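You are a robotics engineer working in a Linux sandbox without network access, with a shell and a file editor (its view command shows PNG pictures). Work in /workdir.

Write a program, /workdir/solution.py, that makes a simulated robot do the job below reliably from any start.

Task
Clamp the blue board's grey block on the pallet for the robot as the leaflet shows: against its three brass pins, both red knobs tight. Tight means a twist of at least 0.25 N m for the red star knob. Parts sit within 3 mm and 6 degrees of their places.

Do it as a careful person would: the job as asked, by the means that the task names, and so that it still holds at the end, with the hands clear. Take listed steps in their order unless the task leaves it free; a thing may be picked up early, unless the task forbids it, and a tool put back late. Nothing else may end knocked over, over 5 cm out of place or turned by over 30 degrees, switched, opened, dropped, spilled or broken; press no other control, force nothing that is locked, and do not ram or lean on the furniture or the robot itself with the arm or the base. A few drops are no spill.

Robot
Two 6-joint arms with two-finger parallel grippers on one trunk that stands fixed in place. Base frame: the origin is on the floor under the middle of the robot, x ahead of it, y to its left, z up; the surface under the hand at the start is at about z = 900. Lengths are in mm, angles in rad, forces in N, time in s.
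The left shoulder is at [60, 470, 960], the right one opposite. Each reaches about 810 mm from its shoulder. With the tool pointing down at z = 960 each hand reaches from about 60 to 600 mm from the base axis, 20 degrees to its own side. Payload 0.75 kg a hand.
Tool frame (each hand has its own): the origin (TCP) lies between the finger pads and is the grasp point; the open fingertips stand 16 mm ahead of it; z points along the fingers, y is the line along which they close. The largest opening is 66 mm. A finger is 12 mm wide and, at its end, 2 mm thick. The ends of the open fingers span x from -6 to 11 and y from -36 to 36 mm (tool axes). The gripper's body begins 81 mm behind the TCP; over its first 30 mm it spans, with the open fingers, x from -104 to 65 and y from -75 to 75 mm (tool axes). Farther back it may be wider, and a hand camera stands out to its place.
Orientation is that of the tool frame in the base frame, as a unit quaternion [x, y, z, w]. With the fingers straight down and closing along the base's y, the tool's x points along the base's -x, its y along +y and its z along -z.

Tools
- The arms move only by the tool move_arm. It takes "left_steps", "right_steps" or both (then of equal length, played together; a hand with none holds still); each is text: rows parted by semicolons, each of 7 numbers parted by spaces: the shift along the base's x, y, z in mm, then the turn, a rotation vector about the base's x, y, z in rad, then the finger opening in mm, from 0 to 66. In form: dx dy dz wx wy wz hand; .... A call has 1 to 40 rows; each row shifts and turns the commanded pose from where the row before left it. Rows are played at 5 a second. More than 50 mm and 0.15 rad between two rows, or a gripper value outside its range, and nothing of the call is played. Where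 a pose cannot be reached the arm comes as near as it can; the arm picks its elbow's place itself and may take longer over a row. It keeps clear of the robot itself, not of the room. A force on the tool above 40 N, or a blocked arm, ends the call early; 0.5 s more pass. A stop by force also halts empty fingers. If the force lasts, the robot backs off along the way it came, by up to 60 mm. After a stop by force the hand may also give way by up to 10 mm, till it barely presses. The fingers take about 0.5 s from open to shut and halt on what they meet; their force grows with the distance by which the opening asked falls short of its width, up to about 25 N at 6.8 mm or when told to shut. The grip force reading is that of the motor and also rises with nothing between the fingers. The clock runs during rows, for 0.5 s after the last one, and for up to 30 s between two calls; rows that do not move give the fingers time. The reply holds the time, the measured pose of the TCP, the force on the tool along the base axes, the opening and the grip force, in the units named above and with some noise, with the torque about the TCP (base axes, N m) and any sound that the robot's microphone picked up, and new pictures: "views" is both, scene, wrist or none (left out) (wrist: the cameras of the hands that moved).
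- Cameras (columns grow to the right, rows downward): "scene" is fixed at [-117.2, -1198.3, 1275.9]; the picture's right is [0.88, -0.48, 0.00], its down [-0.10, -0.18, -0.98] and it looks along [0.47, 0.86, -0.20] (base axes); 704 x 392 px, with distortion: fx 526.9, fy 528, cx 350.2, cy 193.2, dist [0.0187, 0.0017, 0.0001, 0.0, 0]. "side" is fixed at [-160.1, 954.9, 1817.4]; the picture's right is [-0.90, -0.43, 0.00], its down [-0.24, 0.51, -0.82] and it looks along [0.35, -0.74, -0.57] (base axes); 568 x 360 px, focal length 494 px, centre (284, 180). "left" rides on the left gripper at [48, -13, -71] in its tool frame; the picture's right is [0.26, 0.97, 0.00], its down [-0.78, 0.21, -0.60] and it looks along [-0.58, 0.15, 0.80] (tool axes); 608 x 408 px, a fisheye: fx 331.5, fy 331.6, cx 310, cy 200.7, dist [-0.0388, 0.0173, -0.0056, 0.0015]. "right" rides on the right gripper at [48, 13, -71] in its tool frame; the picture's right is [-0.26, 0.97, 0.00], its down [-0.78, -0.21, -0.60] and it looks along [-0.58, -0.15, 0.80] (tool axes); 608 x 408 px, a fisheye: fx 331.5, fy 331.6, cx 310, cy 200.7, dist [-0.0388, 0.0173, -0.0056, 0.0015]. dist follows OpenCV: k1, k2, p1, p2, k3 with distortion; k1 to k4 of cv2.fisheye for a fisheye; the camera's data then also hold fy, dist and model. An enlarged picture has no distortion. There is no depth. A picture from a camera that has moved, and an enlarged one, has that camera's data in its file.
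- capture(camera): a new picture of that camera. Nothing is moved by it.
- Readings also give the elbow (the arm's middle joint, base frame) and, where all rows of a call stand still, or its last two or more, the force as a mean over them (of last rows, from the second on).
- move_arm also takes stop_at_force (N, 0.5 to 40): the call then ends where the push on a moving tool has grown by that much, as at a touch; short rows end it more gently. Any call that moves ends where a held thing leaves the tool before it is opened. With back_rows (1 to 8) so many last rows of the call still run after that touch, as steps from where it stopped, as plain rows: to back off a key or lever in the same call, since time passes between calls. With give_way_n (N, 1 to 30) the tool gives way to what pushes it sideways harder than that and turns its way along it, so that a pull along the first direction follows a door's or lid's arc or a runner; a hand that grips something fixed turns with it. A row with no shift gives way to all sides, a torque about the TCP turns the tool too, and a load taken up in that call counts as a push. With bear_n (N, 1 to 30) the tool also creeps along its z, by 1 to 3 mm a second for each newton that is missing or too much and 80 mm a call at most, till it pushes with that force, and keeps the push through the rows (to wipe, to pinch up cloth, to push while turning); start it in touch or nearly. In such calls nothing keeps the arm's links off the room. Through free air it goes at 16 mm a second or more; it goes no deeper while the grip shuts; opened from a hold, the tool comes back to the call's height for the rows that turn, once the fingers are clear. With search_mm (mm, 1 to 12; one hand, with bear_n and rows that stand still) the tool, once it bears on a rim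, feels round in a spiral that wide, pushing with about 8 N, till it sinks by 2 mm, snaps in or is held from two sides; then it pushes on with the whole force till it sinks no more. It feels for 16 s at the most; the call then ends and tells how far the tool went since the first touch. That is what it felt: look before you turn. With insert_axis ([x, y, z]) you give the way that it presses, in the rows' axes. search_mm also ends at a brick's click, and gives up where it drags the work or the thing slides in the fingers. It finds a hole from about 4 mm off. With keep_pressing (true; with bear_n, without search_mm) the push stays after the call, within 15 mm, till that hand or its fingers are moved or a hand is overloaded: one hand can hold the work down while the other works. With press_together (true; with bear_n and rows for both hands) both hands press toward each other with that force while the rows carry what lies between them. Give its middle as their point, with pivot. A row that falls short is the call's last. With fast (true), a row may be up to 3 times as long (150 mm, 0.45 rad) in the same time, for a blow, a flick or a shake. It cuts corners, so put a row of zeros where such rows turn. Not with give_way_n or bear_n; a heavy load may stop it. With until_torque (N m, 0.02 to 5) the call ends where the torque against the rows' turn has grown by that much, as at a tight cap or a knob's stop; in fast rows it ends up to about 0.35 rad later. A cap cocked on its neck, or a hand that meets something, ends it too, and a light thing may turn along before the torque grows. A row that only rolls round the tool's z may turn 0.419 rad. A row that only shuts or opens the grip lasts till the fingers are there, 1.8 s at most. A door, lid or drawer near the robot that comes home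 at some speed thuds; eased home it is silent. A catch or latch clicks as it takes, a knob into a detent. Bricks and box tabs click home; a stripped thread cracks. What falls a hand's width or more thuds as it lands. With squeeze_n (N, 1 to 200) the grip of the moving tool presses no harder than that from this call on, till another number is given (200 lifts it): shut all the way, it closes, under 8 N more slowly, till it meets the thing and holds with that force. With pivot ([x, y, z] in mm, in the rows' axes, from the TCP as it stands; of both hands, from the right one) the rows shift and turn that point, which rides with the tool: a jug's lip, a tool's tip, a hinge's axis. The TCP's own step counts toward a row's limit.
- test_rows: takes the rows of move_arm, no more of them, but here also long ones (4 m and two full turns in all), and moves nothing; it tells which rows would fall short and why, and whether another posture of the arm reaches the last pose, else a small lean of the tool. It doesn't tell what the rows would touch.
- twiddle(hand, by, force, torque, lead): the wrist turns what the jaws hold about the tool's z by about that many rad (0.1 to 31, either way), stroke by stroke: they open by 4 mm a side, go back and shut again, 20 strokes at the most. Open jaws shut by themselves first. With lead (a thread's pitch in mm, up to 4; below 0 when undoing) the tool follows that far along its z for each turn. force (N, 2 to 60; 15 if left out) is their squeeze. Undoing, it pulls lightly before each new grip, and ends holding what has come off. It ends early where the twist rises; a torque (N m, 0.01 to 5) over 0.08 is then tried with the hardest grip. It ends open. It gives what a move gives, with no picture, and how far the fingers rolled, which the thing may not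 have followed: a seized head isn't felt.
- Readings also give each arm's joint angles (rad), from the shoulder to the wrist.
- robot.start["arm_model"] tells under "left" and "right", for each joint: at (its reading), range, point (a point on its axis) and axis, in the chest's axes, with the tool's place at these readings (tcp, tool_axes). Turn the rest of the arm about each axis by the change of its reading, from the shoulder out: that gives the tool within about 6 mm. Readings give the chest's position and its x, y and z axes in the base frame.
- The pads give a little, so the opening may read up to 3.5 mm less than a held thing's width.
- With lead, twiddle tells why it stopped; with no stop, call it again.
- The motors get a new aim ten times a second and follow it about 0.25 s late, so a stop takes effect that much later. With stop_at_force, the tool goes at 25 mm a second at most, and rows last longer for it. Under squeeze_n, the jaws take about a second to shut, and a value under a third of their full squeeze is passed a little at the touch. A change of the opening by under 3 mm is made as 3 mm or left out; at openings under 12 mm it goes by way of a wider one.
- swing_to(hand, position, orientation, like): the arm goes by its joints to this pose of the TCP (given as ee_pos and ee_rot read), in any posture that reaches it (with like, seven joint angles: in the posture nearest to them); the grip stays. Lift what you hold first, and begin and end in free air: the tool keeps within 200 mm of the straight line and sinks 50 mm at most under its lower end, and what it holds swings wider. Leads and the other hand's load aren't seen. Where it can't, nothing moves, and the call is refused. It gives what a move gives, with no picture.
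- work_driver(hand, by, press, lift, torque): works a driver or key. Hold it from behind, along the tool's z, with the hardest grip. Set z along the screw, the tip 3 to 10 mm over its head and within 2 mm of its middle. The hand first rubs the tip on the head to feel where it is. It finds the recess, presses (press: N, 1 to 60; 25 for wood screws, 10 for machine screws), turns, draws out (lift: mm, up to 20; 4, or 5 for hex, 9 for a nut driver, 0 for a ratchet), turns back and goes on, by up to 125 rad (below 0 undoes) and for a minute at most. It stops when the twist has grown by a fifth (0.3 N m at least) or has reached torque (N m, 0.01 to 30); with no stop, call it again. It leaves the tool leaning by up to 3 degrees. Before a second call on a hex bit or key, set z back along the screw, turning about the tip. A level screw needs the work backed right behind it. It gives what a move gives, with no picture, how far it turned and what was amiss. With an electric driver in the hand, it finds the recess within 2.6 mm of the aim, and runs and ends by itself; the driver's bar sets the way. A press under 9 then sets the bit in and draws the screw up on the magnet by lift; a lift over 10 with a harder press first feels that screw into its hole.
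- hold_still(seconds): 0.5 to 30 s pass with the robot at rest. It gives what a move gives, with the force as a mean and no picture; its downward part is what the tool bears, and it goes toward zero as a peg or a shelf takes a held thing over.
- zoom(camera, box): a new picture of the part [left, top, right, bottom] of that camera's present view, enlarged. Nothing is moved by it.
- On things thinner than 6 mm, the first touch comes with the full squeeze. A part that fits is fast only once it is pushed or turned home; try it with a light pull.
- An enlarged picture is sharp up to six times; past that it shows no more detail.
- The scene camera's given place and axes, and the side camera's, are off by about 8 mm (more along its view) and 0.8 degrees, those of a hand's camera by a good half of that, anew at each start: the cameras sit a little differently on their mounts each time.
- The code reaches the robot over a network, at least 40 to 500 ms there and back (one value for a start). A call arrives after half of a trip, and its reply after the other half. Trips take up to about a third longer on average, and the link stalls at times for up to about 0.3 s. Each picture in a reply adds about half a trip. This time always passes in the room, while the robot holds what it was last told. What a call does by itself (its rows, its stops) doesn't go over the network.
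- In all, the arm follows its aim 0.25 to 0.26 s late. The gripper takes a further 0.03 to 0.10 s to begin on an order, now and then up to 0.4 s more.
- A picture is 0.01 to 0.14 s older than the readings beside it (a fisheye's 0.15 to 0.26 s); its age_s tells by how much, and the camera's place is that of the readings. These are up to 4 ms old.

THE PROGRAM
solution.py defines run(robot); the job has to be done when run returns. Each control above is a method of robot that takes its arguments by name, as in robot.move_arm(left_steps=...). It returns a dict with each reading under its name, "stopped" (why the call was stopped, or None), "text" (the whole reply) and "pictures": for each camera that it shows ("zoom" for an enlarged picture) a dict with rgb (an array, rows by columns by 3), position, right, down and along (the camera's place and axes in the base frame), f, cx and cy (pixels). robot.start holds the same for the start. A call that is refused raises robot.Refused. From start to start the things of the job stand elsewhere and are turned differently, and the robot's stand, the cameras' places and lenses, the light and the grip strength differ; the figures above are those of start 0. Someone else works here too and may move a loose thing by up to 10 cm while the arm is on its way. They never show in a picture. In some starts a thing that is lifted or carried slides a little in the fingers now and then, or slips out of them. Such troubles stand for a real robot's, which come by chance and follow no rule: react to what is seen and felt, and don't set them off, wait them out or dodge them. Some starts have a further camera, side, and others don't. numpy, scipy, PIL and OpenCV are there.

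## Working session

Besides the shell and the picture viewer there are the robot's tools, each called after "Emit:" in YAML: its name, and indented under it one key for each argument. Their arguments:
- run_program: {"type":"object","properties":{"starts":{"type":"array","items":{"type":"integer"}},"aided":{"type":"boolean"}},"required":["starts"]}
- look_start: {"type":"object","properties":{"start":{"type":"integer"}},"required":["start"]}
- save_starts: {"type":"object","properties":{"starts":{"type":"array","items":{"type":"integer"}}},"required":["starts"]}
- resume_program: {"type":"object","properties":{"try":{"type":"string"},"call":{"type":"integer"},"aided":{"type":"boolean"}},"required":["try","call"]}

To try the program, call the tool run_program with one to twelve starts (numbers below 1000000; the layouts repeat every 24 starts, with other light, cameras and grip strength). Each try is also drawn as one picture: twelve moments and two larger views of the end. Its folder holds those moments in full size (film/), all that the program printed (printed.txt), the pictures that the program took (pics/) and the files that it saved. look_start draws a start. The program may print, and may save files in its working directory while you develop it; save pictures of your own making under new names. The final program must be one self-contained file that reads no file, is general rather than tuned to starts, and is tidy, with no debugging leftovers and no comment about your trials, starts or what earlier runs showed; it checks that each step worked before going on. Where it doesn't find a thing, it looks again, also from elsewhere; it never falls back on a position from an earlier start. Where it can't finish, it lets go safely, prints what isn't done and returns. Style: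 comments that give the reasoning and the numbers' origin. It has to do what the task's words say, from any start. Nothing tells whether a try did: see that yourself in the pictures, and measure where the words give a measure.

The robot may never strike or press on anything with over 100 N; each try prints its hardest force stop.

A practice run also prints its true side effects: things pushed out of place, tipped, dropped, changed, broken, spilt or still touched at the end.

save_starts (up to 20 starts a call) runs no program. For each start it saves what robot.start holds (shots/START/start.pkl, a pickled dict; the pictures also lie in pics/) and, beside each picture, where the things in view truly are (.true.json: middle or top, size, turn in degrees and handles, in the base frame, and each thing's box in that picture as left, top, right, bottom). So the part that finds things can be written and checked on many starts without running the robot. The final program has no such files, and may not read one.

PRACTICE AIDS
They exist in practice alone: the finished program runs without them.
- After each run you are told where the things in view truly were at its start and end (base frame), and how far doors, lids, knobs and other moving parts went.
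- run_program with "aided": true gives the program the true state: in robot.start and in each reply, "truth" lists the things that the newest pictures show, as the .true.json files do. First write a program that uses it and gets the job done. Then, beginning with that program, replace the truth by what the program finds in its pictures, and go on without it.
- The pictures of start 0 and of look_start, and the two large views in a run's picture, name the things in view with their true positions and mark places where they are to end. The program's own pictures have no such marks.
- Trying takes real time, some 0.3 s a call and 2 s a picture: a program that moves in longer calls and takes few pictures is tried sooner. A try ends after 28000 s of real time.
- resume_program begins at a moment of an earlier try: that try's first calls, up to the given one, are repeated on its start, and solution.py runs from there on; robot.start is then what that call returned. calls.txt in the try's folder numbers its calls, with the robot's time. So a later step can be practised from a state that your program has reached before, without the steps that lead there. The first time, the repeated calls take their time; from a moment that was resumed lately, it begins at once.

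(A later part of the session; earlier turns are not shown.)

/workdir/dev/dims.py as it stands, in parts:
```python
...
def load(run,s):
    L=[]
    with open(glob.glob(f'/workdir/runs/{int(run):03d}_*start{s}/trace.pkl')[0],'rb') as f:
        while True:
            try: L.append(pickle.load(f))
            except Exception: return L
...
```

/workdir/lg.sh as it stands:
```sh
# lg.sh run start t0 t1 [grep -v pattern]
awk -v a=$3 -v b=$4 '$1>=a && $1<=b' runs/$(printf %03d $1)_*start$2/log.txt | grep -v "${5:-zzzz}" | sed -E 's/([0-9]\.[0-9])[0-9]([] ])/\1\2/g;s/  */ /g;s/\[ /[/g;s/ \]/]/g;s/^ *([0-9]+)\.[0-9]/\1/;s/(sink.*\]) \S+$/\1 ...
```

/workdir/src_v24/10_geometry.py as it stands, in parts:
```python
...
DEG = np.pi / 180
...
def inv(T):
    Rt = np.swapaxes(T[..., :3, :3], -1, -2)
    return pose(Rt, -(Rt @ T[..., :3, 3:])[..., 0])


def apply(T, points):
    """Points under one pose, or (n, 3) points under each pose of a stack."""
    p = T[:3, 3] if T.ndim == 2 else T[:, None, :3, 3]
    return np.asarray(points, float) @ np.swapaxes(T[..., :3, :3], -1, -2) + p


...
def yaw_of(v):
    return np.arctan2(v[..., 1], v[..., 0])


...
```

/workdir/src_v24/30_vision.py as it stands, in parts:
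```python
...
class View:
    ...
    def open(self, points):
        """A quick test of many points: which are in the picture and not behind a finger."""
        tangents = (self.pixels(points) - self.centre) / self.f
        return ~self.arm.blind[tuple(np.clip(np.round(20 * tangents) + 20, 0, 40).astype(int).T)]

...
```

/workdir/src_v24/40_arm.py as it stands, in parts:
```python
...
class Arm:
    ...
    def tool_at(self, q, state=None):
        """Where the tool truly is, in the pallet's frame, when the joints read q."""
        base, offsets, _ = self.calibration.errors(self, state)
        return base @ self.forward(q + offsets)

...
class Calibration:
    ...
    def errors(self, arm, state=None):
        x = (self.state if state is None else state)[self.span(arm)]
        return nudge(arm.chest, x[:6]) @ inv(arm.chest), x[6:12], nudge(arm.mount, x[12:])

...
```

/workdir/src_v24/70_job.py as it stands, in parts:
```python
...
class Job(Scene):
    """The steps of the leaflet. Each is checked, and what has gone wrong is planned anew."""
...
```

```bash
cd /workdir && grep -n "MOVE\|SETB\|SCREW\|STOPPED\|PECK\|pull\|DOUBT" runs/024_start15/log.txt | cut -c1-150; cat a36.py
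```

```text
30:  79.0 MOVE pin left 37.47 28.00 [-182. -214.    2.] [25. 22. 12.]
76: 170.0 MOVE pin right 52.46 28.00 [-130. -305.    9.] [ 25. -22.  12.]
129: 250.7 MOVE pin left 30.30 28.00 [-126. -162.    2.] [ 0. 44. 12.]
171: 308.3 MOVE block right 7.17 46.00 [ -70. -255.   28.] [-119. -123.    8.]
194: 344.8 MOVE block left 45.08 46.00 [-118. -124.    7.] [ 0.  0. 32.]
228: 393.6 MOVE pillar right 14.85 34.00 [ -10. -210.   28.] [-130. -205.   28.]
256: 437.5 MOVE pillar left 44.86 34.00 [-131. -205.   28.] [  0. 102.  32.]
286: 488.1 MOVE pillar right 29.77 34.00 [  13. -161.   19.] [   0. -102.   32.]
321: 533.0 MOVE strap right 0.94 38.00 [ -73. -413.    9.] [-119. -123.  -18.]
349: 579.2 MOVE strap left 30.22 38.00 [-120. -124.  -19.] [ 0. 66. 70.]
385: 630.7 MOVE strap right 52.51 38.00 [-133. -413.   10.] [  0. -66.  70.]
424: 679.7 MOVE knob right 7.12 51.00 [  -8. -440.   18.] [-119.  -96.   -2.]
454: 724.0 MOVE knob left 22.54 51.00 [-119.  -96.   -2.] [ 0. 66. 98.]
457: 737.8    DOUBT 89 knob [-119.04  -95.93   -2.21] 77 0.00
462: 744.9 SETBACK a knob is not where it was
472: 767.8 MOVE knob left 37.58 51.00 [-139.  -47.   -3.] [ 0. 66. 98.]
491: 818.9       pull -0.05 2.40 [-5.2  4.3 -1.1]
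497: 834.2 SETBACK a knob is not where it was
504: 861.0 MOVE knob left 49.49 51.00 [ -9.  60. 100.] [ 0. 66. 98.]
521: 895.1       pull 0.00 -15.07 [  3.7  -2.7 -12.6]
524: 901.4 SCREW left 37.50 390.00 255.00
597:1163.3 STOPPED left stopped in row 5 (left hand): the torque grew by the amount asked; the commanded pose is now the measured one 
609:1180.5 MOVE knob right 44.68 51.00 [  -7. -360.   18.] [  0. -66.  98.]
633:1220.5       pull -0.17 4.39 [2.6 5.1 6.7]
637:1228.8 SCREW right 60.00 450.00 360.00
726:1569.0 STOPPED right stopped in row 8 (right hand): the torque grew by the amount asked; the commanded pose is now the measured one 
# true pallet pose changes and knob yaw over time
from dev.dims import *
run=sys.argv[1]
for s in sys.argv[2:]:
    L=load(run,s);last=None;print('==',s)
    lines=open(glob.glob(f'runs/{int(run):03d}_*start{s}/log.txt')[0]).read().split('\n')
    ev=[(float(x.split()[0]),' '.join(x.split()[1:5])) for x in lines if 'MOVE' in x or 'SCREW' in x]
    for l in L:
        if l['tag']=='truth':
            for t in l['things']:
                if t['name']=='steel pallet':
                    p=np.r_[t['centre'][:2],t['yaw']]
                    if last is not None and np.abs(p-last[1]).max()>0.9:
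                        print(' %.0f-%.0f'%(last[0],l['t']),p-last[1],[e[1] for e in ev if e[0]<l['t']][-1:])
                    last=l['t'],p
print(t)
```

```bash
cd /workdir && ./lg.sh 24 15 767 925; echo; ./lg.sh 24 12 288 316
```

```text
767 reg 94 pallet False 147 0.9 [-0.2 -0.2 -0.9 0.1 -0. -0.1]
767 reg 94 board False 149 0.9 [-0.1 -0.1 0.2 -0.0 -0.0 0.0]
767 search knob 2811 3 0.74@[-139. -47. -3.] 0.29@[-57. -41. 19.] 0.29@[-139. -47. -3.] 0.28@[-138. -47. 0.]
767 plan knob [-7. -360. 18.] 59 7.7r>[-124. -119. -2.] 6.1r>[0. -66. 98.]
767 plan knob [-139. -47. -3.] 9 4.4l>[0. 66. 98.] 5.6l>[0. -66. 98.]
767 MOVE knob left 37.5 51.0 [-139. -47. -3.] [0. 66. 98.]
784 refit [95] knob 57 0.6 [-0.8 -0.4 -0.0 -0.2 -0.1 -0.0]
786 s 22.0 [-1.2 -0.5 21.5 -0.1 0.3 -0.2] 1.5 [0.2 0.5 1.4]
787 s 13.9 [-0.9 -1.2 8.0 -0.1 0.2 -0.4] 1.5 [-0.2 -1.2 1.8]
788 s 5.2 [1.4 0.0 2.5 0.0 -0.3 0.3] 1.5 [-0.2 1. 1.3]
789 s 1.6 [0.3 -0.4 0.4 0.0 -0.1 0.1] -0.2 [-0.1 -2.6 0.4]
791 shut 36.6 3.2 28.20
794 lifted 36.6 [-0.0 -2.5 24.5] -3.87
794 load 96 knob 48 0.5 [0.0 0.0 -0.4 0.0 0.2 0.1]
798 reg 97 pallet False 117 0.7 [0.3 0.1 0.4 -0.0 -0.1 -0.0]
798 load 98 knob 48 0.6 [-0.1 0.0 0.2 -0.1 -0.0 -0.1]
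799 s 13.2 [1.6 -0.1 13.3 -0.6 -0.2 -0.0] -0.1 [2. -3.1 1.8]
800 s 8.6 [0.8 0.1 3.9 -0.6 -0.1 0.2] -0.1 [2.3 -1.9 1.4]
801 s 2.5 [1.1 0.0 0.6 -0.3 -0.4 -0.2] -0.4 [1.2 -1.8 0.6]
802 s 0.3 [0.7 -0.0 0.1 -0.2 -0.3 -0.3] -1.0 [1.8 -2.7 0.6]
803 s 3.0 [-0.5 -0.5 0.5 -0.1 -0.1 -0.5] -2.3 [3.8 -2.5 -0.1]
804 s 3.0 [-0.2 -0.2 -0.1 -0.1 -0.5 -0.7] 2.3 [1.7 -3.5 4.2]
806 eased [-0.2 -0.2 -0.1 -0.1 -0.7 -0.6] 0.4 [4.7 -4.7 3.7]
806 put knob [-0.2 -0.2 -0.1 -0.1 -0.7 -0.6]
818 pull -0.0 2.4 [-5.2 4.3 -1.1]
827 reg 99 pallet False 207 0.8 [0.4 -1.2 -0.0 0.0 -0.2 -0.5]
827 refit [99] knob 50 0.1 [-8.8 -4.0 -0.3 0.0 -0.1 -1.6]
831 reg 100 pallet False 225 0.7 [0.4 -0.2 -0.1 -0.0 -0.0 -0.1]
834 reg 101 pallet False 125 0.8 [0.4 -0.6 0.0 0.0 -0. -0.1]
834 refit [100, 101] knob 144 0.1 [-5.3 0.0 0.3 0.0 0.1 -3.5]
834 SETBACK a knob is not where it was
843 reg 102 pallet False 225 0.7 [0.9 0.1 -0.3 0.0 -0.1 0.0]
847 reg 103 pallet False 205 0.7 [0.0 0.2 0.3 -0.1 -0.0 0.0]
861 reg 104 pallet False 166 0.8 [-0.3 -1.4 0.5 -0.2 0.2 -0.2]
861 search knob 2902 3 0.67@[-9. 60. 100.] 0.33@[-57. 10. 20.] 0.32@[-57. -5. 19.] 0.20@[-9. 68. 95.]
861 plan knob [-7. -360. 18.] 9 infr>[-7. -360. 18.] 5.7r>[0. -66. 98.]
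861 plan knob [-9. 60. 100.] 9 6.1l>[0. 66. 98.] 7.7l>[0. -66. 98.]
861 MOVE knob left 49.4 51.0 [-9. 60. 100.] [0. 66. 98.]
869 refit [105] knob 59 0.6 [-1.4 -0.5 -0.2 0.1 1.0 0.1]
872 s 22.0 [1.3 0.7 19.9 -0.0 0.3 -0.0] -1.0 [3.1 -4.3 1.3]
873 s 12.9 [-0.2 0.3 6.6 0.0 0.4 0.0] -1.3 [3.1 -4.1 0.8]
874 s 4.3 [0.2 0.5 4.2 -0.0 0.0 0.2] -1.3 [3.5 -4. 0.8]
875 s 2.7 [-0.1 0.4 0.8 -0.0 -0.1 0.1] -0.4 [2.5 -3.8 1.4]
876 shut 37.0 -0.9 28.30
878 lifted 37.0 [0.4 -0.3 20.7] -2.82
878 load 106 knob 79 0.5 [-0.0 0.0 0.1 1.5 0.4 0.1]
882 load 108 knob 79 0.5 [0.0 0.0 -0.0 -0.0 -0.2 -0.0]
883 s 12.0 [-0.3 -0.6 7.9 0.4 0.2 -0.4] -3.2 [6.8 -5.3 1.6]
884 s 5.1 [0.2 -0.1 2.6 0.1 0.2 -0.2] -1.6 [2.1 -2.9 0.3]
885 s 1.7 [0.0 0.0 -1.1 0.1 0.3 0.0] -2.3 [6.5 -4.9 2.]
886 s 3.0 [0.4 -0.4 1.2 0.1 0.3 0.0] -1.2 [4.8 -5. 2.5]
887 s 3.0 [-1.3 -1.9 -0.4 0.0 0.4 0.3] 0.3 [4.6 -5.3 4.]
888 eased [-1.5 -2. -0.3 -0.1 0.4 0.5] -5.5 [3.9 -2.2 -3.2]
888 put knob [-1.5 -2. -0.3 -0.1 0.4 0.5]
895 pull 0.0 -15.0 [3.7 -2.7 -12.6]
901 reg 109 pallet False 86 0.9 [0.5 0.7 -0.0 0.1 -0.1 0.1]
901 refit [109] knob 75 0.6 [-1.0 -0.4 -0.4 0.1 -0.2 0.0]
901 SCREW left 37.5 390.0 255.00
906 refit [110] knob 85 0.6 [-0.4 -0.1 0.0 -0.1 0.3 0.2]
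908 s 22.0 [-0.1 0.1 13.2 -0.2 -0.4 -0.8] -0.8 [4. -4.6 2.]
909 s 8.6 [0.0 0.0 2.7 -0.1 -0.2 -0.6] -1.7 [5.4 -6.4 2.]
909 s 1.7 [-0.4 0.5 2.7 -0.0 -0.2 -0.3] -1.1 [-0.7 0. -1.3]
910 s 1.7 [-0.4 0.5 2.9 -0.1 -0.2 -0.1] 0.0 [-1.2 -0.3 -0.2]
911 s 1.8 [0.0 -0.0 2.3 -0.5 -0.4 -0.0] -0.9 [2.8 -4.6 1.5]
919 stroke -136.3 106.5 36.6 [-4.9 1.7 0.3] [-0.1 -0.5 0.1] None
924 refit [111] knob 88 0.6 [0.8 -0.1 0.1 0.2 -0.2 -0.5]

288 lifted 33.7 [1.1 0.0 16.3] -7.41
288 load 32 block 52 0.6 [-0.1 -0.0 0.1 0.6 0.7 0.2]
294 reg 33 pallet False 187 0.8 [0.1 0.3 -0.0 -0.1 -0.0 0.]
295 s 15.0 [0.7 0.3 7.7 -0.2 -0.6 -0.0] -3.1 [0.5 0.3 -2.9]
296 s 5.0 [0.8 0.8 4.8 -0.1 -0.4 0.3] -4.5 [3.3 -1. -2.8]
296 reg 34 pallet False 214 0.7 [-0.0 -0. 0.6 -0.0 -0.1 -0.0]
296 load 35 block 52 0.5 [0.3 0.2 -0.5 -0.3 0.7 -0.4]
298 s 0.0 [1.6 1.1 7.2 -0.7 0.2 0.4] -4.8 [1. -0.7 -4.3]
299 s 4.7 [1.6 0.9 5.2 0.0 -0.0 0.2] -3.6 [1.8 -1.1 -2.7]
300 s 3.4 [0.5 0.9 0.9 0.2 -0.1 0.3] -3.6 [2.5 0.7 -2.5]
301 s 0.6 [0.2 0.3 -0.1 -0.0 -0.5 -0.2] -4.9 [2.6 0.1 -3.7]
302 s 15.5 [-0.4 0.1 7.9 0.1 0.1 0.0] -2.0 [-0.3 0.3 -2.2]
303 s 5.1 [-0.6 0.8 1.2 0.3 -0.0 0.4] -4.4 [3.6 0.1 -2.9]
303 s 0.8 [-0.8 0.0 -0.0 0.1 -0.3 0.3] -4.2 [1.6 -0.1 -3.6]
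304 s 0.0 [-2.5 -3.0 8.8 -0.2 -0.7 0.3] -5.2 [3.3 -1.1 -3.8]
305 s 0.0 [-1.5 -2.2 8.5 -0.2 -0.7 0.6] -4.2 [-1.2 -0.4 -4.7]
306 s 3.0 [-0.4 -1.1 5.8 -0.0 -1.3 0.5] -4.6 [3.2 -1.2 -3.2]
307 s 3.0 [-0.5 -1.3 3.9 0.1 -1.3 0.8] -4.7 [2.7 -1. -3.5]
308 s 3.0 [-2.5 -1.1 0.2 -0.0 -0.3 0.3] -0.3 [-4.1 0.1 -2.]
309 eased [-2.5 1.0 -0.8 1.0 -0.8 -0.1] 3.5 [3.5 -3.2 5.2]
315 reg 36 pallet False 325 0.7 [0.2 0.1 -0.2 0.0 0.1 0.0]
315 refit [36] block 52 0.6 [-2.3 0.5 -0.4 0.0 -0.2 -0.7]
315 plan pillar [-94. -169. 18.] 3 3.1l>[0. 102. 32.] 3.1l>[0. -102. 32.]
315 plan pillar [-24. -155. -1.] 3 5.8l>[0. 102. 32.] 6.8l>[0. -102. 32.]
315 MOVE pillar left 8.7 34.0 [-24. -155. -1.] [0. 102. 32.]
```

```bash
cd /workdir && cat > a49.py <<'EOF'
# pallet pose (as the calibration has it) over time
from dev.dims import *
run=sys.argv[1]
for s in sys.argv[2:]:
    L=load(run,s);S=Job(FR(L[0]['start']));last=None;o=[]
    t0=[l['t'] for l in L if l['tag']=='survey'][0]
    for l in L:
        if l['tag']=='view': arm=S.arms[l['arm']=='right']
        if l['tag']=='look' and l['t']>=t0:
            P=inv(S.calibration.errors(S.arms[0],l['state'])[0]);p=np.r_[P[:2,3],yaw_of(P[:,0])/DEG*2]
            if last is None: first=last=p
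            if np.abs(p-last).max()>1.5: o.append('%.0f:%.0f,%.0f,%.1f'%(l['t'],*((p-first)*[1,1,.5])));last=p
    print(s,*o)
EOF
python3 a49.py 24 12 13 14 15 16 17; ./lg.sh 24 15 1228 1600 "sink\|tighten"
```

```text
12
13
14 481:2,-0,-0.1
15 594:0,-2,-0.2 925:-2,-2,-0.1 1229:-2,-0,0.4 1346:-0,1,0.4 1399:2,2,0.4 1439:3,3,0.4 1482:5,3,0.4 1502:8,3,0.4 1515:9,4,0.4 1532:12,5,0.4 1562:14,6,0.4 1596:15,6,3.1 1604:13,4,3.6 1623:10,6,4.0
16 969:0,-2,-0.2
17
1228 reg 134 pallet False 192 0.9 [-0.2 0.0 0.1 0.0 0.0 -0.0]
1228 reg 134 board False 77 0.8 [0.0 0.2 -0.0 0.0 -0.0 0.0]
1228 refit [134] knob 58 0.5 [0.1 0.0 -0.3 0.1 -0.0 -1.0]
1228 SCREW right 60.0 450.0 360.00
1236 refit [135] knob 47 0.5 [0.2 0.0 0.6 -0.0 0.0 -0.0]
1246 stroke -80.3 107.3 36.6 [-6.5 -8.8 -1.2] [0.0 0.1 0.1] None
1251 refit [136] knob 74 0.4 [0.6 1.2 0.1 0.1 0. -0.5]
1259 stroke -90.1 107.1 36.6 [-6.9 -8.8 -0.9] [0.0 0.1 0.1] None
1264 refit [137] knob 74 0.3 [-0.9 -0.1 -0.2 -0.0 0.0 0.5]
1270 stroke -89.3 106.5 36.6 [-2.6 -5. 1.3] [0.1 -0.0 0.1] None
1275 refit [138] knob 72 0.4 [0.7 0.2 0.0 0.1 -0.0 -1.4]
1284 stroke -90.8 106.2 36.6 [-8.3 -11.9 0.1] [0.1 0.0 0.0] None
1289 refit [139] knob 73 0.4 [-0.6 -0.1 0.0 -0.1 0.1 -0.]
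1296 stroke -87.9 105.8 36.6 [-4.4 -7.2 0.2] [0. 0.1 0.1] None
1301 refit [140] knob 73 0.4 [0.6 -0.6 0.0 -0.5 -0.1 -1.1]
1313 stroke -90.5 105.5 36.6 [-6.2 -8.6 0.7] [0.1 0.0 0.1] None
1318 refit [141] knob 71 0.4 [-0.0 0.1 -0.2 -0.4 0.0 -0.8]
1328 stroke -89.1 104.9 36.6 [-5.7 -9.3 0.5] [0. 0.0 0.1] None
1333 refit [142] knob 72 0.4 [0.3 0.9 -0.0 0.7 0. -0.8]
1341 stroke -89.0 104.5 36.6 [-2.4 -6. 0.2] [0.0 0.2 0.0] None
1346 refit [143] knob 75 0.4 [0.6 0.1 0.3 0.2 0.0 -0.2]
1354 stroke -89.0 104.4 36.6 [-7.2 -10.4 1.] [0.0 0.2 0.1] None
1359 refit [144] knob 76 0.4 [0.3 -0.0 -0.1 0.0 -0.1 -0.3]
1367 stroke -89.7 103.8 36.6 [-5.7 -8.2 0.1] [0.0 0.0 0.0] None
1372 refit [145] knob 71 0.4 [0.3 0.1 0.1 0.1 0.1 -1.4]
1382 stroke -89.6 103.6 36.6 [-5.3 -7.4 -0.7] [0.1 0.2 0.1] None
1387 refit [146] knob 72 0.4 [0.8 0.3 0.1 -0.0 -0.0 -0.9]
1394 stroke -89.0 103.4 36.6 [-7.1 -9.3 0.] [0.1 0.2 0.1] None
1399 refit [147] knob 75 0.4 [0.2 0.0 -0.4 0.1 -0.0 -1.3]
1407 stroke -88.8 102.6 36.6 [-5.8 -9.1 -0.4] [0.0 0.2 0.1] None
1412 refit [148] knob 71 0.4 [1.0 -0.0 -0.1 -0.7 -0.1 -0.7]
1422 stroke -88.4 102.1 36.6 [-8.8 -10.3 0.3] [0.1 0.2 0.1] None
1427 refit [149] knob 71 0.4 [0.2 0.7 0.1 0.3 0.1 -1.2]
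1434 stroke -89.5 101.9 36.6 [-9. -10.9 0.9] [0.1 0.2 0.1] None
1439 refit [150] knob 72 0.4 [0.5 0.1 0.2 0.0 0.0 -0.3]
1447 stroke -88.5 101.7 36.6 [-8.2 -10.5 0.2] [0.0 0.0 0.1] None
1452 refit [151] knob 73 0.4 [0.0 -0.9 -0.2 -0.9 -0.0 -0.8]
1463 stroke -89.4 101.1 36.6 [-3.9 -7.3 0.8] [0.0 0.0 0.1] None
1468 refit [152] knob 73 0.4 [1.6 0.7 -0.7 -2.3 0.1 -0.6]
1477 stroke -89.0 100.0 36.6 [-5.5 -7.9 -0.8] [0.0 -0.1 0.0] None
1482 refit [153] knob 73 0.3 [2.0 0.4 -1.2 -2.8 2.8 -0.6]
1497 stroke -89.3 98.4 36.6 [-3.4 -6.1 -0.6] [-0.0 0.2 0.1] None
1502 refit [154] knob 75 0.5 [1.7 1.4 1.3 3.0 -2.8 -0.6]
1510 stroke -89.7 99.4 36.6 [-2.7 -5.8 -0.4] [-0.1 0.1 0.1] None
1515 refit [155] knob 74 0.3 [2.4 0.6 -0.9 -2.7 2.5 -0.5]
1526 stroke -89.1 98.1 36.6 [-5.5 -9.2 0.] [-0.0 0.1 0.1] None
1531 refit [156] knob 73 0.4 [0.5 0.4 -0.2 -0.5 -2.6 -0.1]
1540 stroke -89.5 97.7 36.6 [-3.8 -7. 0.4] [0.0 0.2 0.1] None
1545 refit [157] knob 73 0.4 [1.2 0.6 -0.5 0.6 2.3 -1.1]
1556 stroke -89.4 97.5 36.6 [-4.9 -8.8 -0.2] [-0.1 0.2 0.1] None
1561 refit [158] knob 82 0.5 [0.8 0.7 -0.1 3.2 -2.5 -0.6]
1569 STOPPED right stopped in row 8 (right hand): the torque grew by the amount asked; the commanded pose is now the measured one 
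1569 stroke -34.2 97.8 36.6 [1.3 1.3 -0.8] [-0.1 -0.0 -0.3] stopped in row 8 (right hand): the torque grew by the amount asked; the commanded pose is 
1596 reg 160 pallet True 166 0.9 [-4.9 2.9 -0.4 -0.1 0.1 -3.5]
1596 refit [159, 160] knob 165 0.5 [-0.2 -0.5 0.0 0.9 -0.0 6.0]
```

View /workdir/runs/024_start15/film.png

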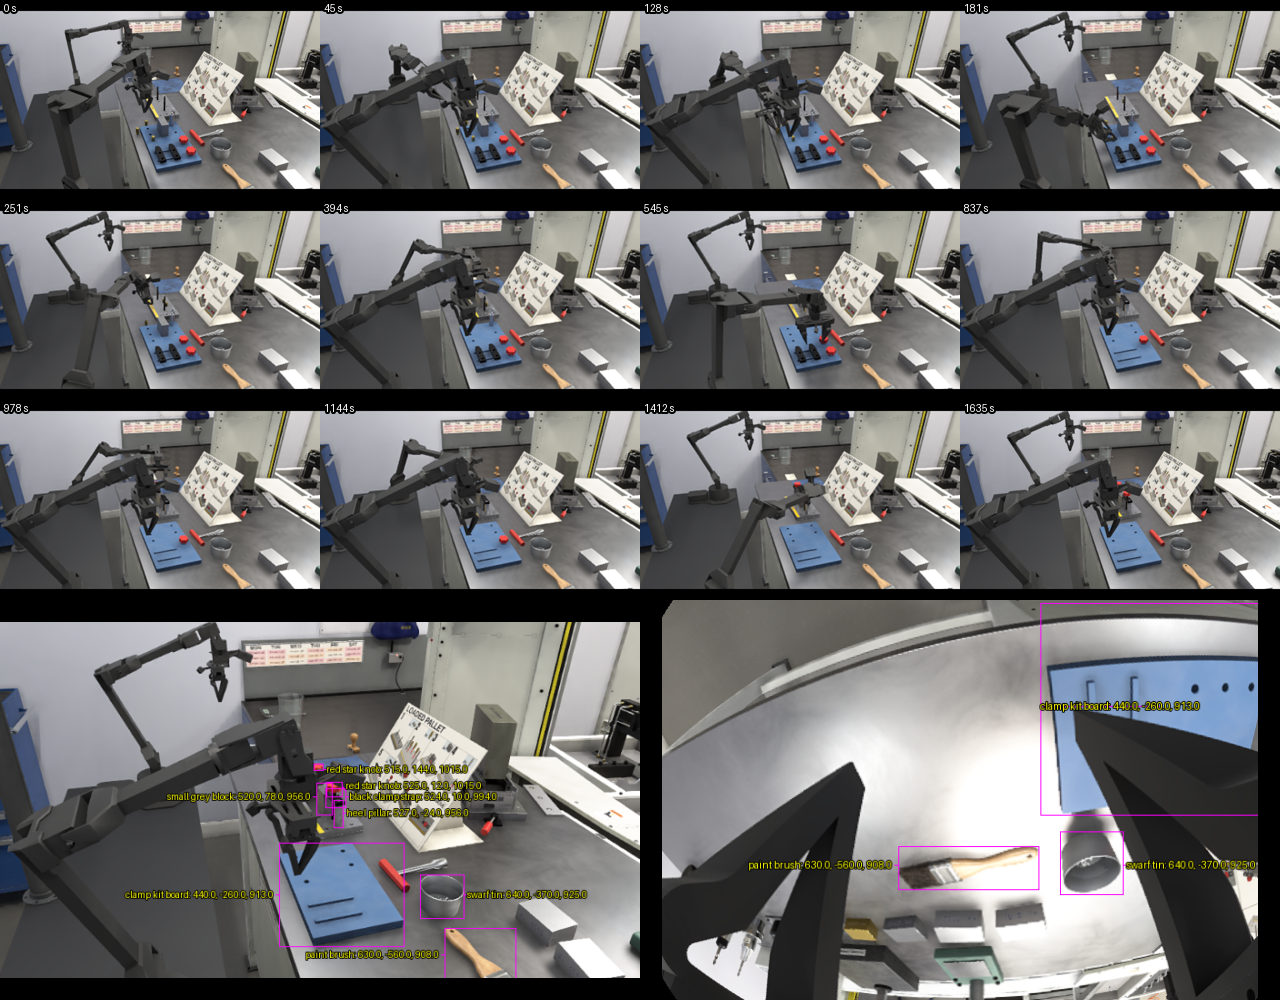

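```bash
cd /workdir; ls runs/024_start15 runs/024_start15/film
```

```text
runs/024_start15:
calls.txt
film
film.png
log.txt
pics
printed.txt
solution.py
trace.pkl

runs/024_start15/film:
00_0s.png
01_45s.png
02_128s.png
03_181s.png
04_251s.png
05_394s.png
06_545s.png
07_837s.png
08_978s.png
09_1144s.png
10_1412s.png
11_1635s.png
```

```bash
cd /workdir && cat > a50.py <<'EOF'
# hand path during strokes, relative to where it shut
from dev.dims import *
run,s,t0,t1=sys.argv[1],sys.argv[2],float(sys.argv[3]),float(sys.argv[4])
L=load(run,s);S=Job(FR(L[0]['start']))
S.calibration.state=[l for l in L if l['tag']=='look' and l['t']<=t0][-1]['state']
np.set_printoptions(precision=1)
for l in L:
    if l['tag']=='play' and t0<=l['t']<=t1:
        a=S.arms[l['arm']=='right'];p=lambda q:apply(a.tool_at(q),[2.5,0,7])
        print('%.0f'%l['t'],len(l['steps']),'w%.0f'%l['width'],p(l['q']),'aim',p(l['aim'])-p(l['q']),'F',l['force'].round(),'q',(l['q']*100).round().astype(int),'lag',((l['aim']-l['q'])*1000).round().astype(int))
EOF
python3 a50.py 24 15 1452 1515 | sed -E 's/  */ /g;s/\[ /[/g'
```

```text
1452 13 w62 [2.7 -66. 99.1] aim [3.8 1.8 8.1] F [-6. -5. -2.] q [56 95 66 105 108 -126] lag [-1 16 -52 -11 15 13]
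1454 1 w62 [0.7 -66.6 99. ] aim [3.9 1.5 15.2] F [-4. -2. -1.] q [56 95 66 104 110 -126] lag [-1 8 -59 -17 15 26]
1455 1 w62 [0.8 -67. 102.7] aim [3.7 1.6 13.3] F [-5. -3. -2.] q [56 95 65 103 110 -125] lag [0 9 -57 -18 13 27]
1457 0 w37 [0.3 -66.9 104.2] aim [4.2 1.5 11.8] F [-7. -4. 0.] q [56 95 64 103 111 -124] lag [0 8 -49 -13 7 21]
1463 18 w37 [1.8 -65.8 103.2] aim [3.1 2.6 8.5] F [-4. -7. 1.] q [102 97 61 -95 113 133] lag [-2 11 -43 5 5 1]
1464 0 w62 [1.5 -65.3 103.8] aim [3.3 2.1 8. ] F [-3. -5. -1.] q [102 97 61 -96 113 135] lag [-5 8 -40 17 1 -22]
1468 13 w62 [2.3 -67.3 99.6] aim [4.4 2.7 8. ] F [-8. -3. -0.] q [55 94 68 106 108 -128] lag [0 18 -56 -12 12 15]
1471 0 w37 [2.2 -67. 99.7] aim [4.5 2.3 7.9] F [-9. -5. 0.] q [55 94 67 106 108 -128] lag [1 14 -48 -15 5 18]
1477 18 w37 [2.5 -65. 98.8] aim [2.8 3.1 8.9] F [-6. -8. -1.] q [102 97 65 -99 110 138] lag [-1 16 -56 13 14 -18]
1478 0 w62 [2.5 -65.1 100.2] aim [2.8 3.2 7.5] F [-4. -7. -1.] q [102 96 64 -99 111 137] lag [-1 18 -54 12 13 -17]
1482 13 w62 [0.7 -64.1 102.7] aim [4.8 2. 8.1] F [-1. 0. 0.] q [56 95 65 105 109 -128] lag [-1 20 -61 -14 15 29]
1484 1 w62 [2.6 -64.5 104.7] aim [4.6 1. 13.9] F [-5. -2. -2.] q [56 95 64 104 110 -125] lag [-1 6 -53 -18 8 23]
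1485 1 w62 [2.9 -65.2 104.1] aim [5.6 1.1 9.8] F [-4. -3. -1.] q [56 95 64 103 109 -124] lag [-1 10 -47 -18 1 21]
1486 1 w62 [6. -66. 103.4] aim [3.5 1.7 8.4] F [2. 1. 0.] q [56 95 64 102 108 -124] lag [0 9 -40 -11 5 15]
1487 1 w62 [6.4 -66.2 100.3] aim [1.9 2.2 9.2] F [3. 2. 2.] q [56 95 64 102 108 -124] lag [1 6 -36 -6 7 15]
1488 1 w62 [4.5 -65.6 96.6] aim [2.7 2.1 11.6] F [2. 1. 1.] q [56 95 66 103 107 -125] lag [1 12 -57 -16 19 28]
1489 1 w62 [4. -66.3 95.6] aim [2.8 2.7 16.7] F [-3. -3. -2.] q [56 95 66 103 108 -124] lag [1 8 -63 -17 18 19]
1490 1 w62 [4.4 -65.9 98.9] aim [2.5 2.7 15.5] F [-4. -3. -2.] q [56 95 65 103 108 -124] lag [2 7 -58 -15 16 12]
1491 0 w37 [3.9 -65.6 99.2] aim [3. 2.4 15.2] F [-2. -1. 0.] q [56 95 65 103 108 -124] lag [1 6 -55 -15 12 15]
1497 18 w37 [5.3 -64.3 98.1] aim [2.6 2.3 10.7] F [-3. -6. -1.] q [102 100 57 -96 115 133] lag [-2 12 -54 11 13 -7]
1498 0 w62 [5.4 -64.3 99.9] aim [2.5 2.3 9. ] F [-4. -7. -1.] q [102 100 57 -96 115 134] lag [-2 12 -48 11 10 -17]
1502 13 w62 [4. -64.6 97.2] aim [4.2 2.2 9.4] F [-8. -3. -1.] q [55 97 63 105 110 -127] lag [0 17 -58 -14 14 17]
1503 1 w62 [5.1 -64.5 99.5] aim [3.9 2. 14.9] F [-4. -2. -1.] q [55 97 62 104 110 -126] lag [2 6 -58 -26 8 29]
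1505 0 w37 [5.7 -64.6 100.1] aim [3.3 2.1 14.3] F [1. 0. -1.] q [55 97 62 104 110 -125] lag [2 5 -54 -22 8 24]
1510 18 w37 [7.6 -63.1 99.2] aim [2. 3.3 11.5] F [-3. -6. -0.] q [102 100 58 -98 113 135] lag [-1 12 -57 16 12 -13]
1512 0 w62 [7.6 -62.9 99.3] aim [2. 3.1 11.4] F [-2. -3. -0.] q [102 100 58 -98 113 135] lag [-1 12 -56 16 12 -20]
```

```bash
cd /workdir && cat > a51.py <<'EOF'
# block: last sinks, eased, refit after put
import sys,glob,re
for run in sys.argv[1:]:
  for d in sorted(glob.glob(f'runs/{int(run):03d}_*')):
    L=open(d+'/log.txt').read().split('\n');on=False
    for i,x in enumerate(L):
        if 'MOVE' in x: on='MOVE block' in x and x.endswith('0.  0. 32.]');mv=x.split()[3:5]
        if on and 'eased' in x:
            g=lambda y:'%5.1f %5.1f %4.1f'%tuple(map(float,re.findall(r'\[([^\]]*)\]',y)[-1 if 'refit' in y else 0].split()[:3]))
            r=next((y for y in L[i:] if 'refit' in y and 'block' in y),None)
            print(d[5:],mv[0][0],mv[1][:2],'|',g(L[i-2]) if 'sink' in L[i-2] else '','|',g(L[i-1]),'| eased',g(x),'| refit',r and g(r))
EOF
python3 a51.py 16 23 24
```

```text
016_start0 l 45 |  -0.8  -1.4  2.7 |  -0.6  -1.6  2.7 | eased  -0.9  -1.1  2.8 | refit   0.1   0.3 -0.5
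016_start1 l 14 |  -1.1  -0.8  1.1 |  -1.1  -0.5 -0.2 | eased  -1.2  -0.5 -0.1 | refit  -0.1  -0.6 -0.4
016_start2 l 14 |  -0.2  -0.0  1.7 |  -0.3  -0.1 -0.3 | eased  -0.2  -0.3 -0.5 | refit   0.3   0.3 -0.5
016_start3 l 7. |  -0.6  -1.2  4.5 |  -0.5  -0.4  0.3 | eased  -0.6  -0.4 -0.8 | refit   0.1  -0.2 -0.2
016_start5 l 7. |  -0.8  -0.8  2.1 |  -0.9  -0.4 -0.2 | eased  -0.8   0.0 -0.7 | refit   0.4  -0.2  0.0
016_start6 l 0. |  -0.7  -0.6  2.4 |  -0.5  -0.1  0.0 | eased  -0.4  -0.3 -0.2 | refit   0.1   0.4 -0.5
016_start7 l 37 |  -0.1  -0.2  4.0 |  -2.3  -0.1 -0.4 | eased  -1.8   1.0 -0.6 | refit  -1.7   1.0 -0.5
016_start9 l 14 |  -0.8  -1.6  5.0 |  -1.1  -1.6  1.3 | eased  -1.6   1.0  0.5 | refit  -1.5  -0.1  0.1
023_start10 l 37 |  -0.0  -0.1  1.3 |  -0.1   0.1 -0.1 | eased  -0.2   1.0 -0.7 | refit  -0.2   0.9 -0.5
023_start11 l 22 |  -0.2  -0.5  2.4 |  -0.2  -0.8  0.3 | eased  -0.2  -0.3 -0.6 | refit   0.4   0.1 -0.3
023_start24 l 44 |  -1.4  -1.3  1.4 |  -1.4  -1.2 -0.6 | eased  -1.2  -0.0 -1.3 | refit   0.0   0.5 -0.5
023_start27 l 7. |  -0.6  -2.2  4.3 |  -0.8  -1.6 -0.2 | eased  -0.5  -1.5 -0.7 | refit   0.1  -1.1 -0.5
023_start29 l 7. |  -0.8  -1.5  1.8 |  -0.9  -0.7 -0.3 | eased  -0.6  -0.6 -0.5 | refit   0.1  -0.3 -0.4
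023_start33 l 22 |  -1.6  -0.8  5.5 |  -0.9  -1.1 -0.1 | eased  -1.5  -0.1 -0.1 | refit  -1.0  -0.3 -0.7
023_start4 l 37 |  -0.6  -0.3  2.0 |  -0.3  -1.1 -0.8 | eased  -0.6  -1.0 -0.7 | refit  -0.2   0.1 -0.7
023_start8 l 52 |  -0.4  -0.9  2.5 |  -1.1  -0.3 -1.3 | eased  -1.6   1.1 -1.5 | refit  -1.4  -0.2 -0.7
024_start12 l 45 |  -0.6  -1.4  4.0 |  -2.5  -1.1  0.2 | eased  -2.5   1.1 -0.8 | refit  -2.3   0.6 -0.4
024_start13 l 45 |  -0.8  -0.4  2.2 |  -1.6  -0.6 -0.8 | eased  -1.5  -0.1 -1.0 | refit  -1.2   0.2 -0.5
024_start14 l 37 |  -0.0   0.2  0.9 |   0.3  -0.2  0.6 | eased   0.2   0.5  0.6 | refit  -0.3   0.4 -0.3
024_start15 l 45 |   0.1  -0.8  2.9 |  -0.1  -0.3 -0.5 | eased  -0.0   1.0 -1.0 | refit  -0.0   0.7 -0.4
024_start16 l 7. |  -0.8  -1.1  1.8 |  -0.9  -1.1 -0.1 | eased  -0.9  -1.0  0.2 | refit  -0.1  -0.3 -0.2
024_start17 l 37 |  -0.3   0.3  2.1 |  -0.1   0.2 -0.0 | eased  -0.1   0.5 -0.3 | refit  -0.4   0.8 -0.4
```

```bash
cd /workdir && (python3 a50.py 24 15 803 828; python3 a50.py 24 15 1210 1229) | sed -E 's/  */ /g;s/\[ /[/g'; grep -h " pull " runs/02[34]_*/log.txt | awk '{printf "%s/%s ", $3, $4}'; grep -n "81[0-9]\.\|80[5-9]\." runs/024_start15/calls.txt | cut -c1-200 | head
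```

```text
804 1 w37 [0. 65.6 108.6] aim [0.4 -0.4 5.2] F [4. -2. -0.] q [-82 58 107 57 107 215] lag [1 -13 8 3 -17 -7]
805 1 w37 [0.2 65.9 107.9] aim [0.6 -0.5 2.1] F [2. -4. 4.] q [-82 57 109 58 106 214] lag [2 -6 5 -1 -13 -12]
806 3 w37 [0.1 65.9 107.9] aim [-0.6 -1.3 3.3] F [5. -5. 4.] q [-82 57 109 58 106 213] lag [0 -10 6 -6 -13 3]
808 3 w37 [0.2 66.1 107.9] aim [-5.2 -3.3 -7.2] F [6. -2. 8.] q [-82 57 109 58 105 214] lag [-3 0 13 -27 -6 -7]
817 41 w38 [-11.7 63.4 95.7] aim [8.3 -1.4 1.2] F [-4. 3. -1.] q [-66 46 128 0 78 305] lag [50 23 -29 -162 7 -5950]
819 42 w38 [-11.7 63. 95.7] aim [2.6 -2.6 21.4] F [-5. 4. -1.] q [-67 46 128 2 78 305] lag [7 -27 -6 -33 -27 -4]
820 3 w38 [-12.2 63. 95.3] aim [0.4 -0.1 5.1] F [-3. 2. 4.] q [-68 46 128 6 78 306] lag [9 -12 9 -34 -18 -6]
822 0 w51 [-12.1 62.8 94.9] aim [0.3 0. 5.4] F [-2. 1. -1.] q [-68 46 128 6 78 305] lag [10 -13 9 -37 -18 0]
825 6 w51 [-13.4 62.5 132.3] aim [-0.7 0.3 26.9] F [1. -1. -2.] q [-68 46 114 5 95 304] lag [11 -40 -7 -38 -15 -22]
826 3 w51 [-13.3 62.2 147.9] aim [-0.7 1. 26.8] F [1. -0. -2.] q [-68 44 113 5 95 304] lag [12 -38 -9 -38 -14 -22]
828 2 w66 [-13.6 61.5 150.2] aim [1.5 0.9 16.3] F [-2. 2. -3.] q [-68 44 112 5 95 303] lag [12 -21 -6 -30 -14 -20]
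1211 1 w37 [-0.8 -66.7 111.8] aim [1.7 2.9 7.7] F [-3. -5. -2.] q [72 78 76 34 91 276] lag [0 -7 3 14 -28 -11]
1212 1 w37 [0.4 -65.8 113.3] aim [1. 2.4 7.2] F [-3. -3. -1.] q [72 79 76 34 91 276] lag [0 -10 10 14 -30 -15]
1212 1 w37 [1.4 -64.6 113. ] aim [-0.1 1.3 2.6] F [0. -1. 1.] q [72 79 76 34 89 276] lag [0 -8 13 13 -22 -14]
1213 1 w37 [1.1 -64.9 110.4] aim [-0.6 0.8 2.2] F [0. 0. 1.] q [72 79 77 34 89 275] lag [-1 -9 17 16 -21 -13]
1214 1 w37 [0.2 -65.7 108. ] aim [-0.2 1.1 0.4] F [-1. -2. 4.] q [72 79 77 34 89 275] lag [-1 -6 17 17 -22 -13]
1216 3 w37 [0.2 -65.7 108.2] aim [1.2 2.4 4.2] F [-7. -7. -1.] q [72 79 77 34 89 275] lag [1 -7 12 13 -31 -14]
1217 3 w37 [0.3 -65.7 108.1] aim [1.2 -0.1 -7.2] F [-5. -3. 7.] q [72 79 78 34 89 276] lag [-1 6 13 1 -15 -20]
1219 20 w37 [0.3 -65.8 107.5] aim [1. 1.8 -15. ] F [1. 2. 7.] q [78 77 81 9 84 308] lag [150 143 -203 -567 253 -5409]
1220 41 w37 [0.2 -65.9 107.5] aim [1.8 5.4 27. ] F [3. 5. 7.] q [77 76 83 12 81 305] lag [5 -17 -29 -4 -18 14]
1222 3 w37 [0.3 -66.2 107.5] aim [0.2 3.3 5.2] F [3. 4. 11.] q [77 75 85 13 79 302] lag [4 0 -9 -4 -8 6]
1223 0 w51 [-1.4 -71.5 84.5] aim [1.9 8.6 28.1] F [2. 1. 2.] q [77 77 87 13 81 303] lag [8 -18 -28 -1 -29 -3]
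1226 7 w51 [-0.5 -73.4 127.9] aim [1.9 10.1 31.7] F [-5. -5. -2.] q [77 78 68 11 100 302] lag [8 0 -71 2 -5 -7]
1227 4 w51 [-0.2 -71.9 143.5] aim [1.1 9.5 31.8] F [-6. -6. -2.] q [76 79 63 12 103 302] lag [10 -2 -65 -3 -13 -3]
1229 2 w66 [1.3 -72.4 143.8] aim [-2.5 7. 42.6] F [6. 7. 2.] q [76 79 63 11 103 302] lag [11 -26 -53 -1 -13 -5]
-0.49/-12.86 -0.32/-5.71 0.15/-10.67 11.93/-3.89 6.73/-2.52 0.45/-15.95 0.01/-9.06 8.93/-2.25 0.13/-12.70 -0.08/-2.71 0.17/-8.82 0.00/-16.83 10.29/-1.52 0.12/-18.67 -0.35/-5.90 0.22/-6.95 0.12/-7.06 -0.19/-5.64 -0.07/-1.20 10.34/-3.29 0.01/-6.88 0.11/-11.66 0.02/-10.21 0.04/-8.48 0.02/-10.19 0.32/-14.35 0.14/-3.27 -0.05/2.40 0.00/-15.07 -0.17/4.39 -0.00/-11.37 9.37/-3.09 0.08/-14.12 0.20/-16.89 0.10/-8.30 525:525 806.1 s move_arm
526:526 807.6 s move_arm
527:527 816.0 s move_arm
528:528 817.1 s move_arm
529:529 818.0 s move_arm
530:530 818.9 s move_arm
```

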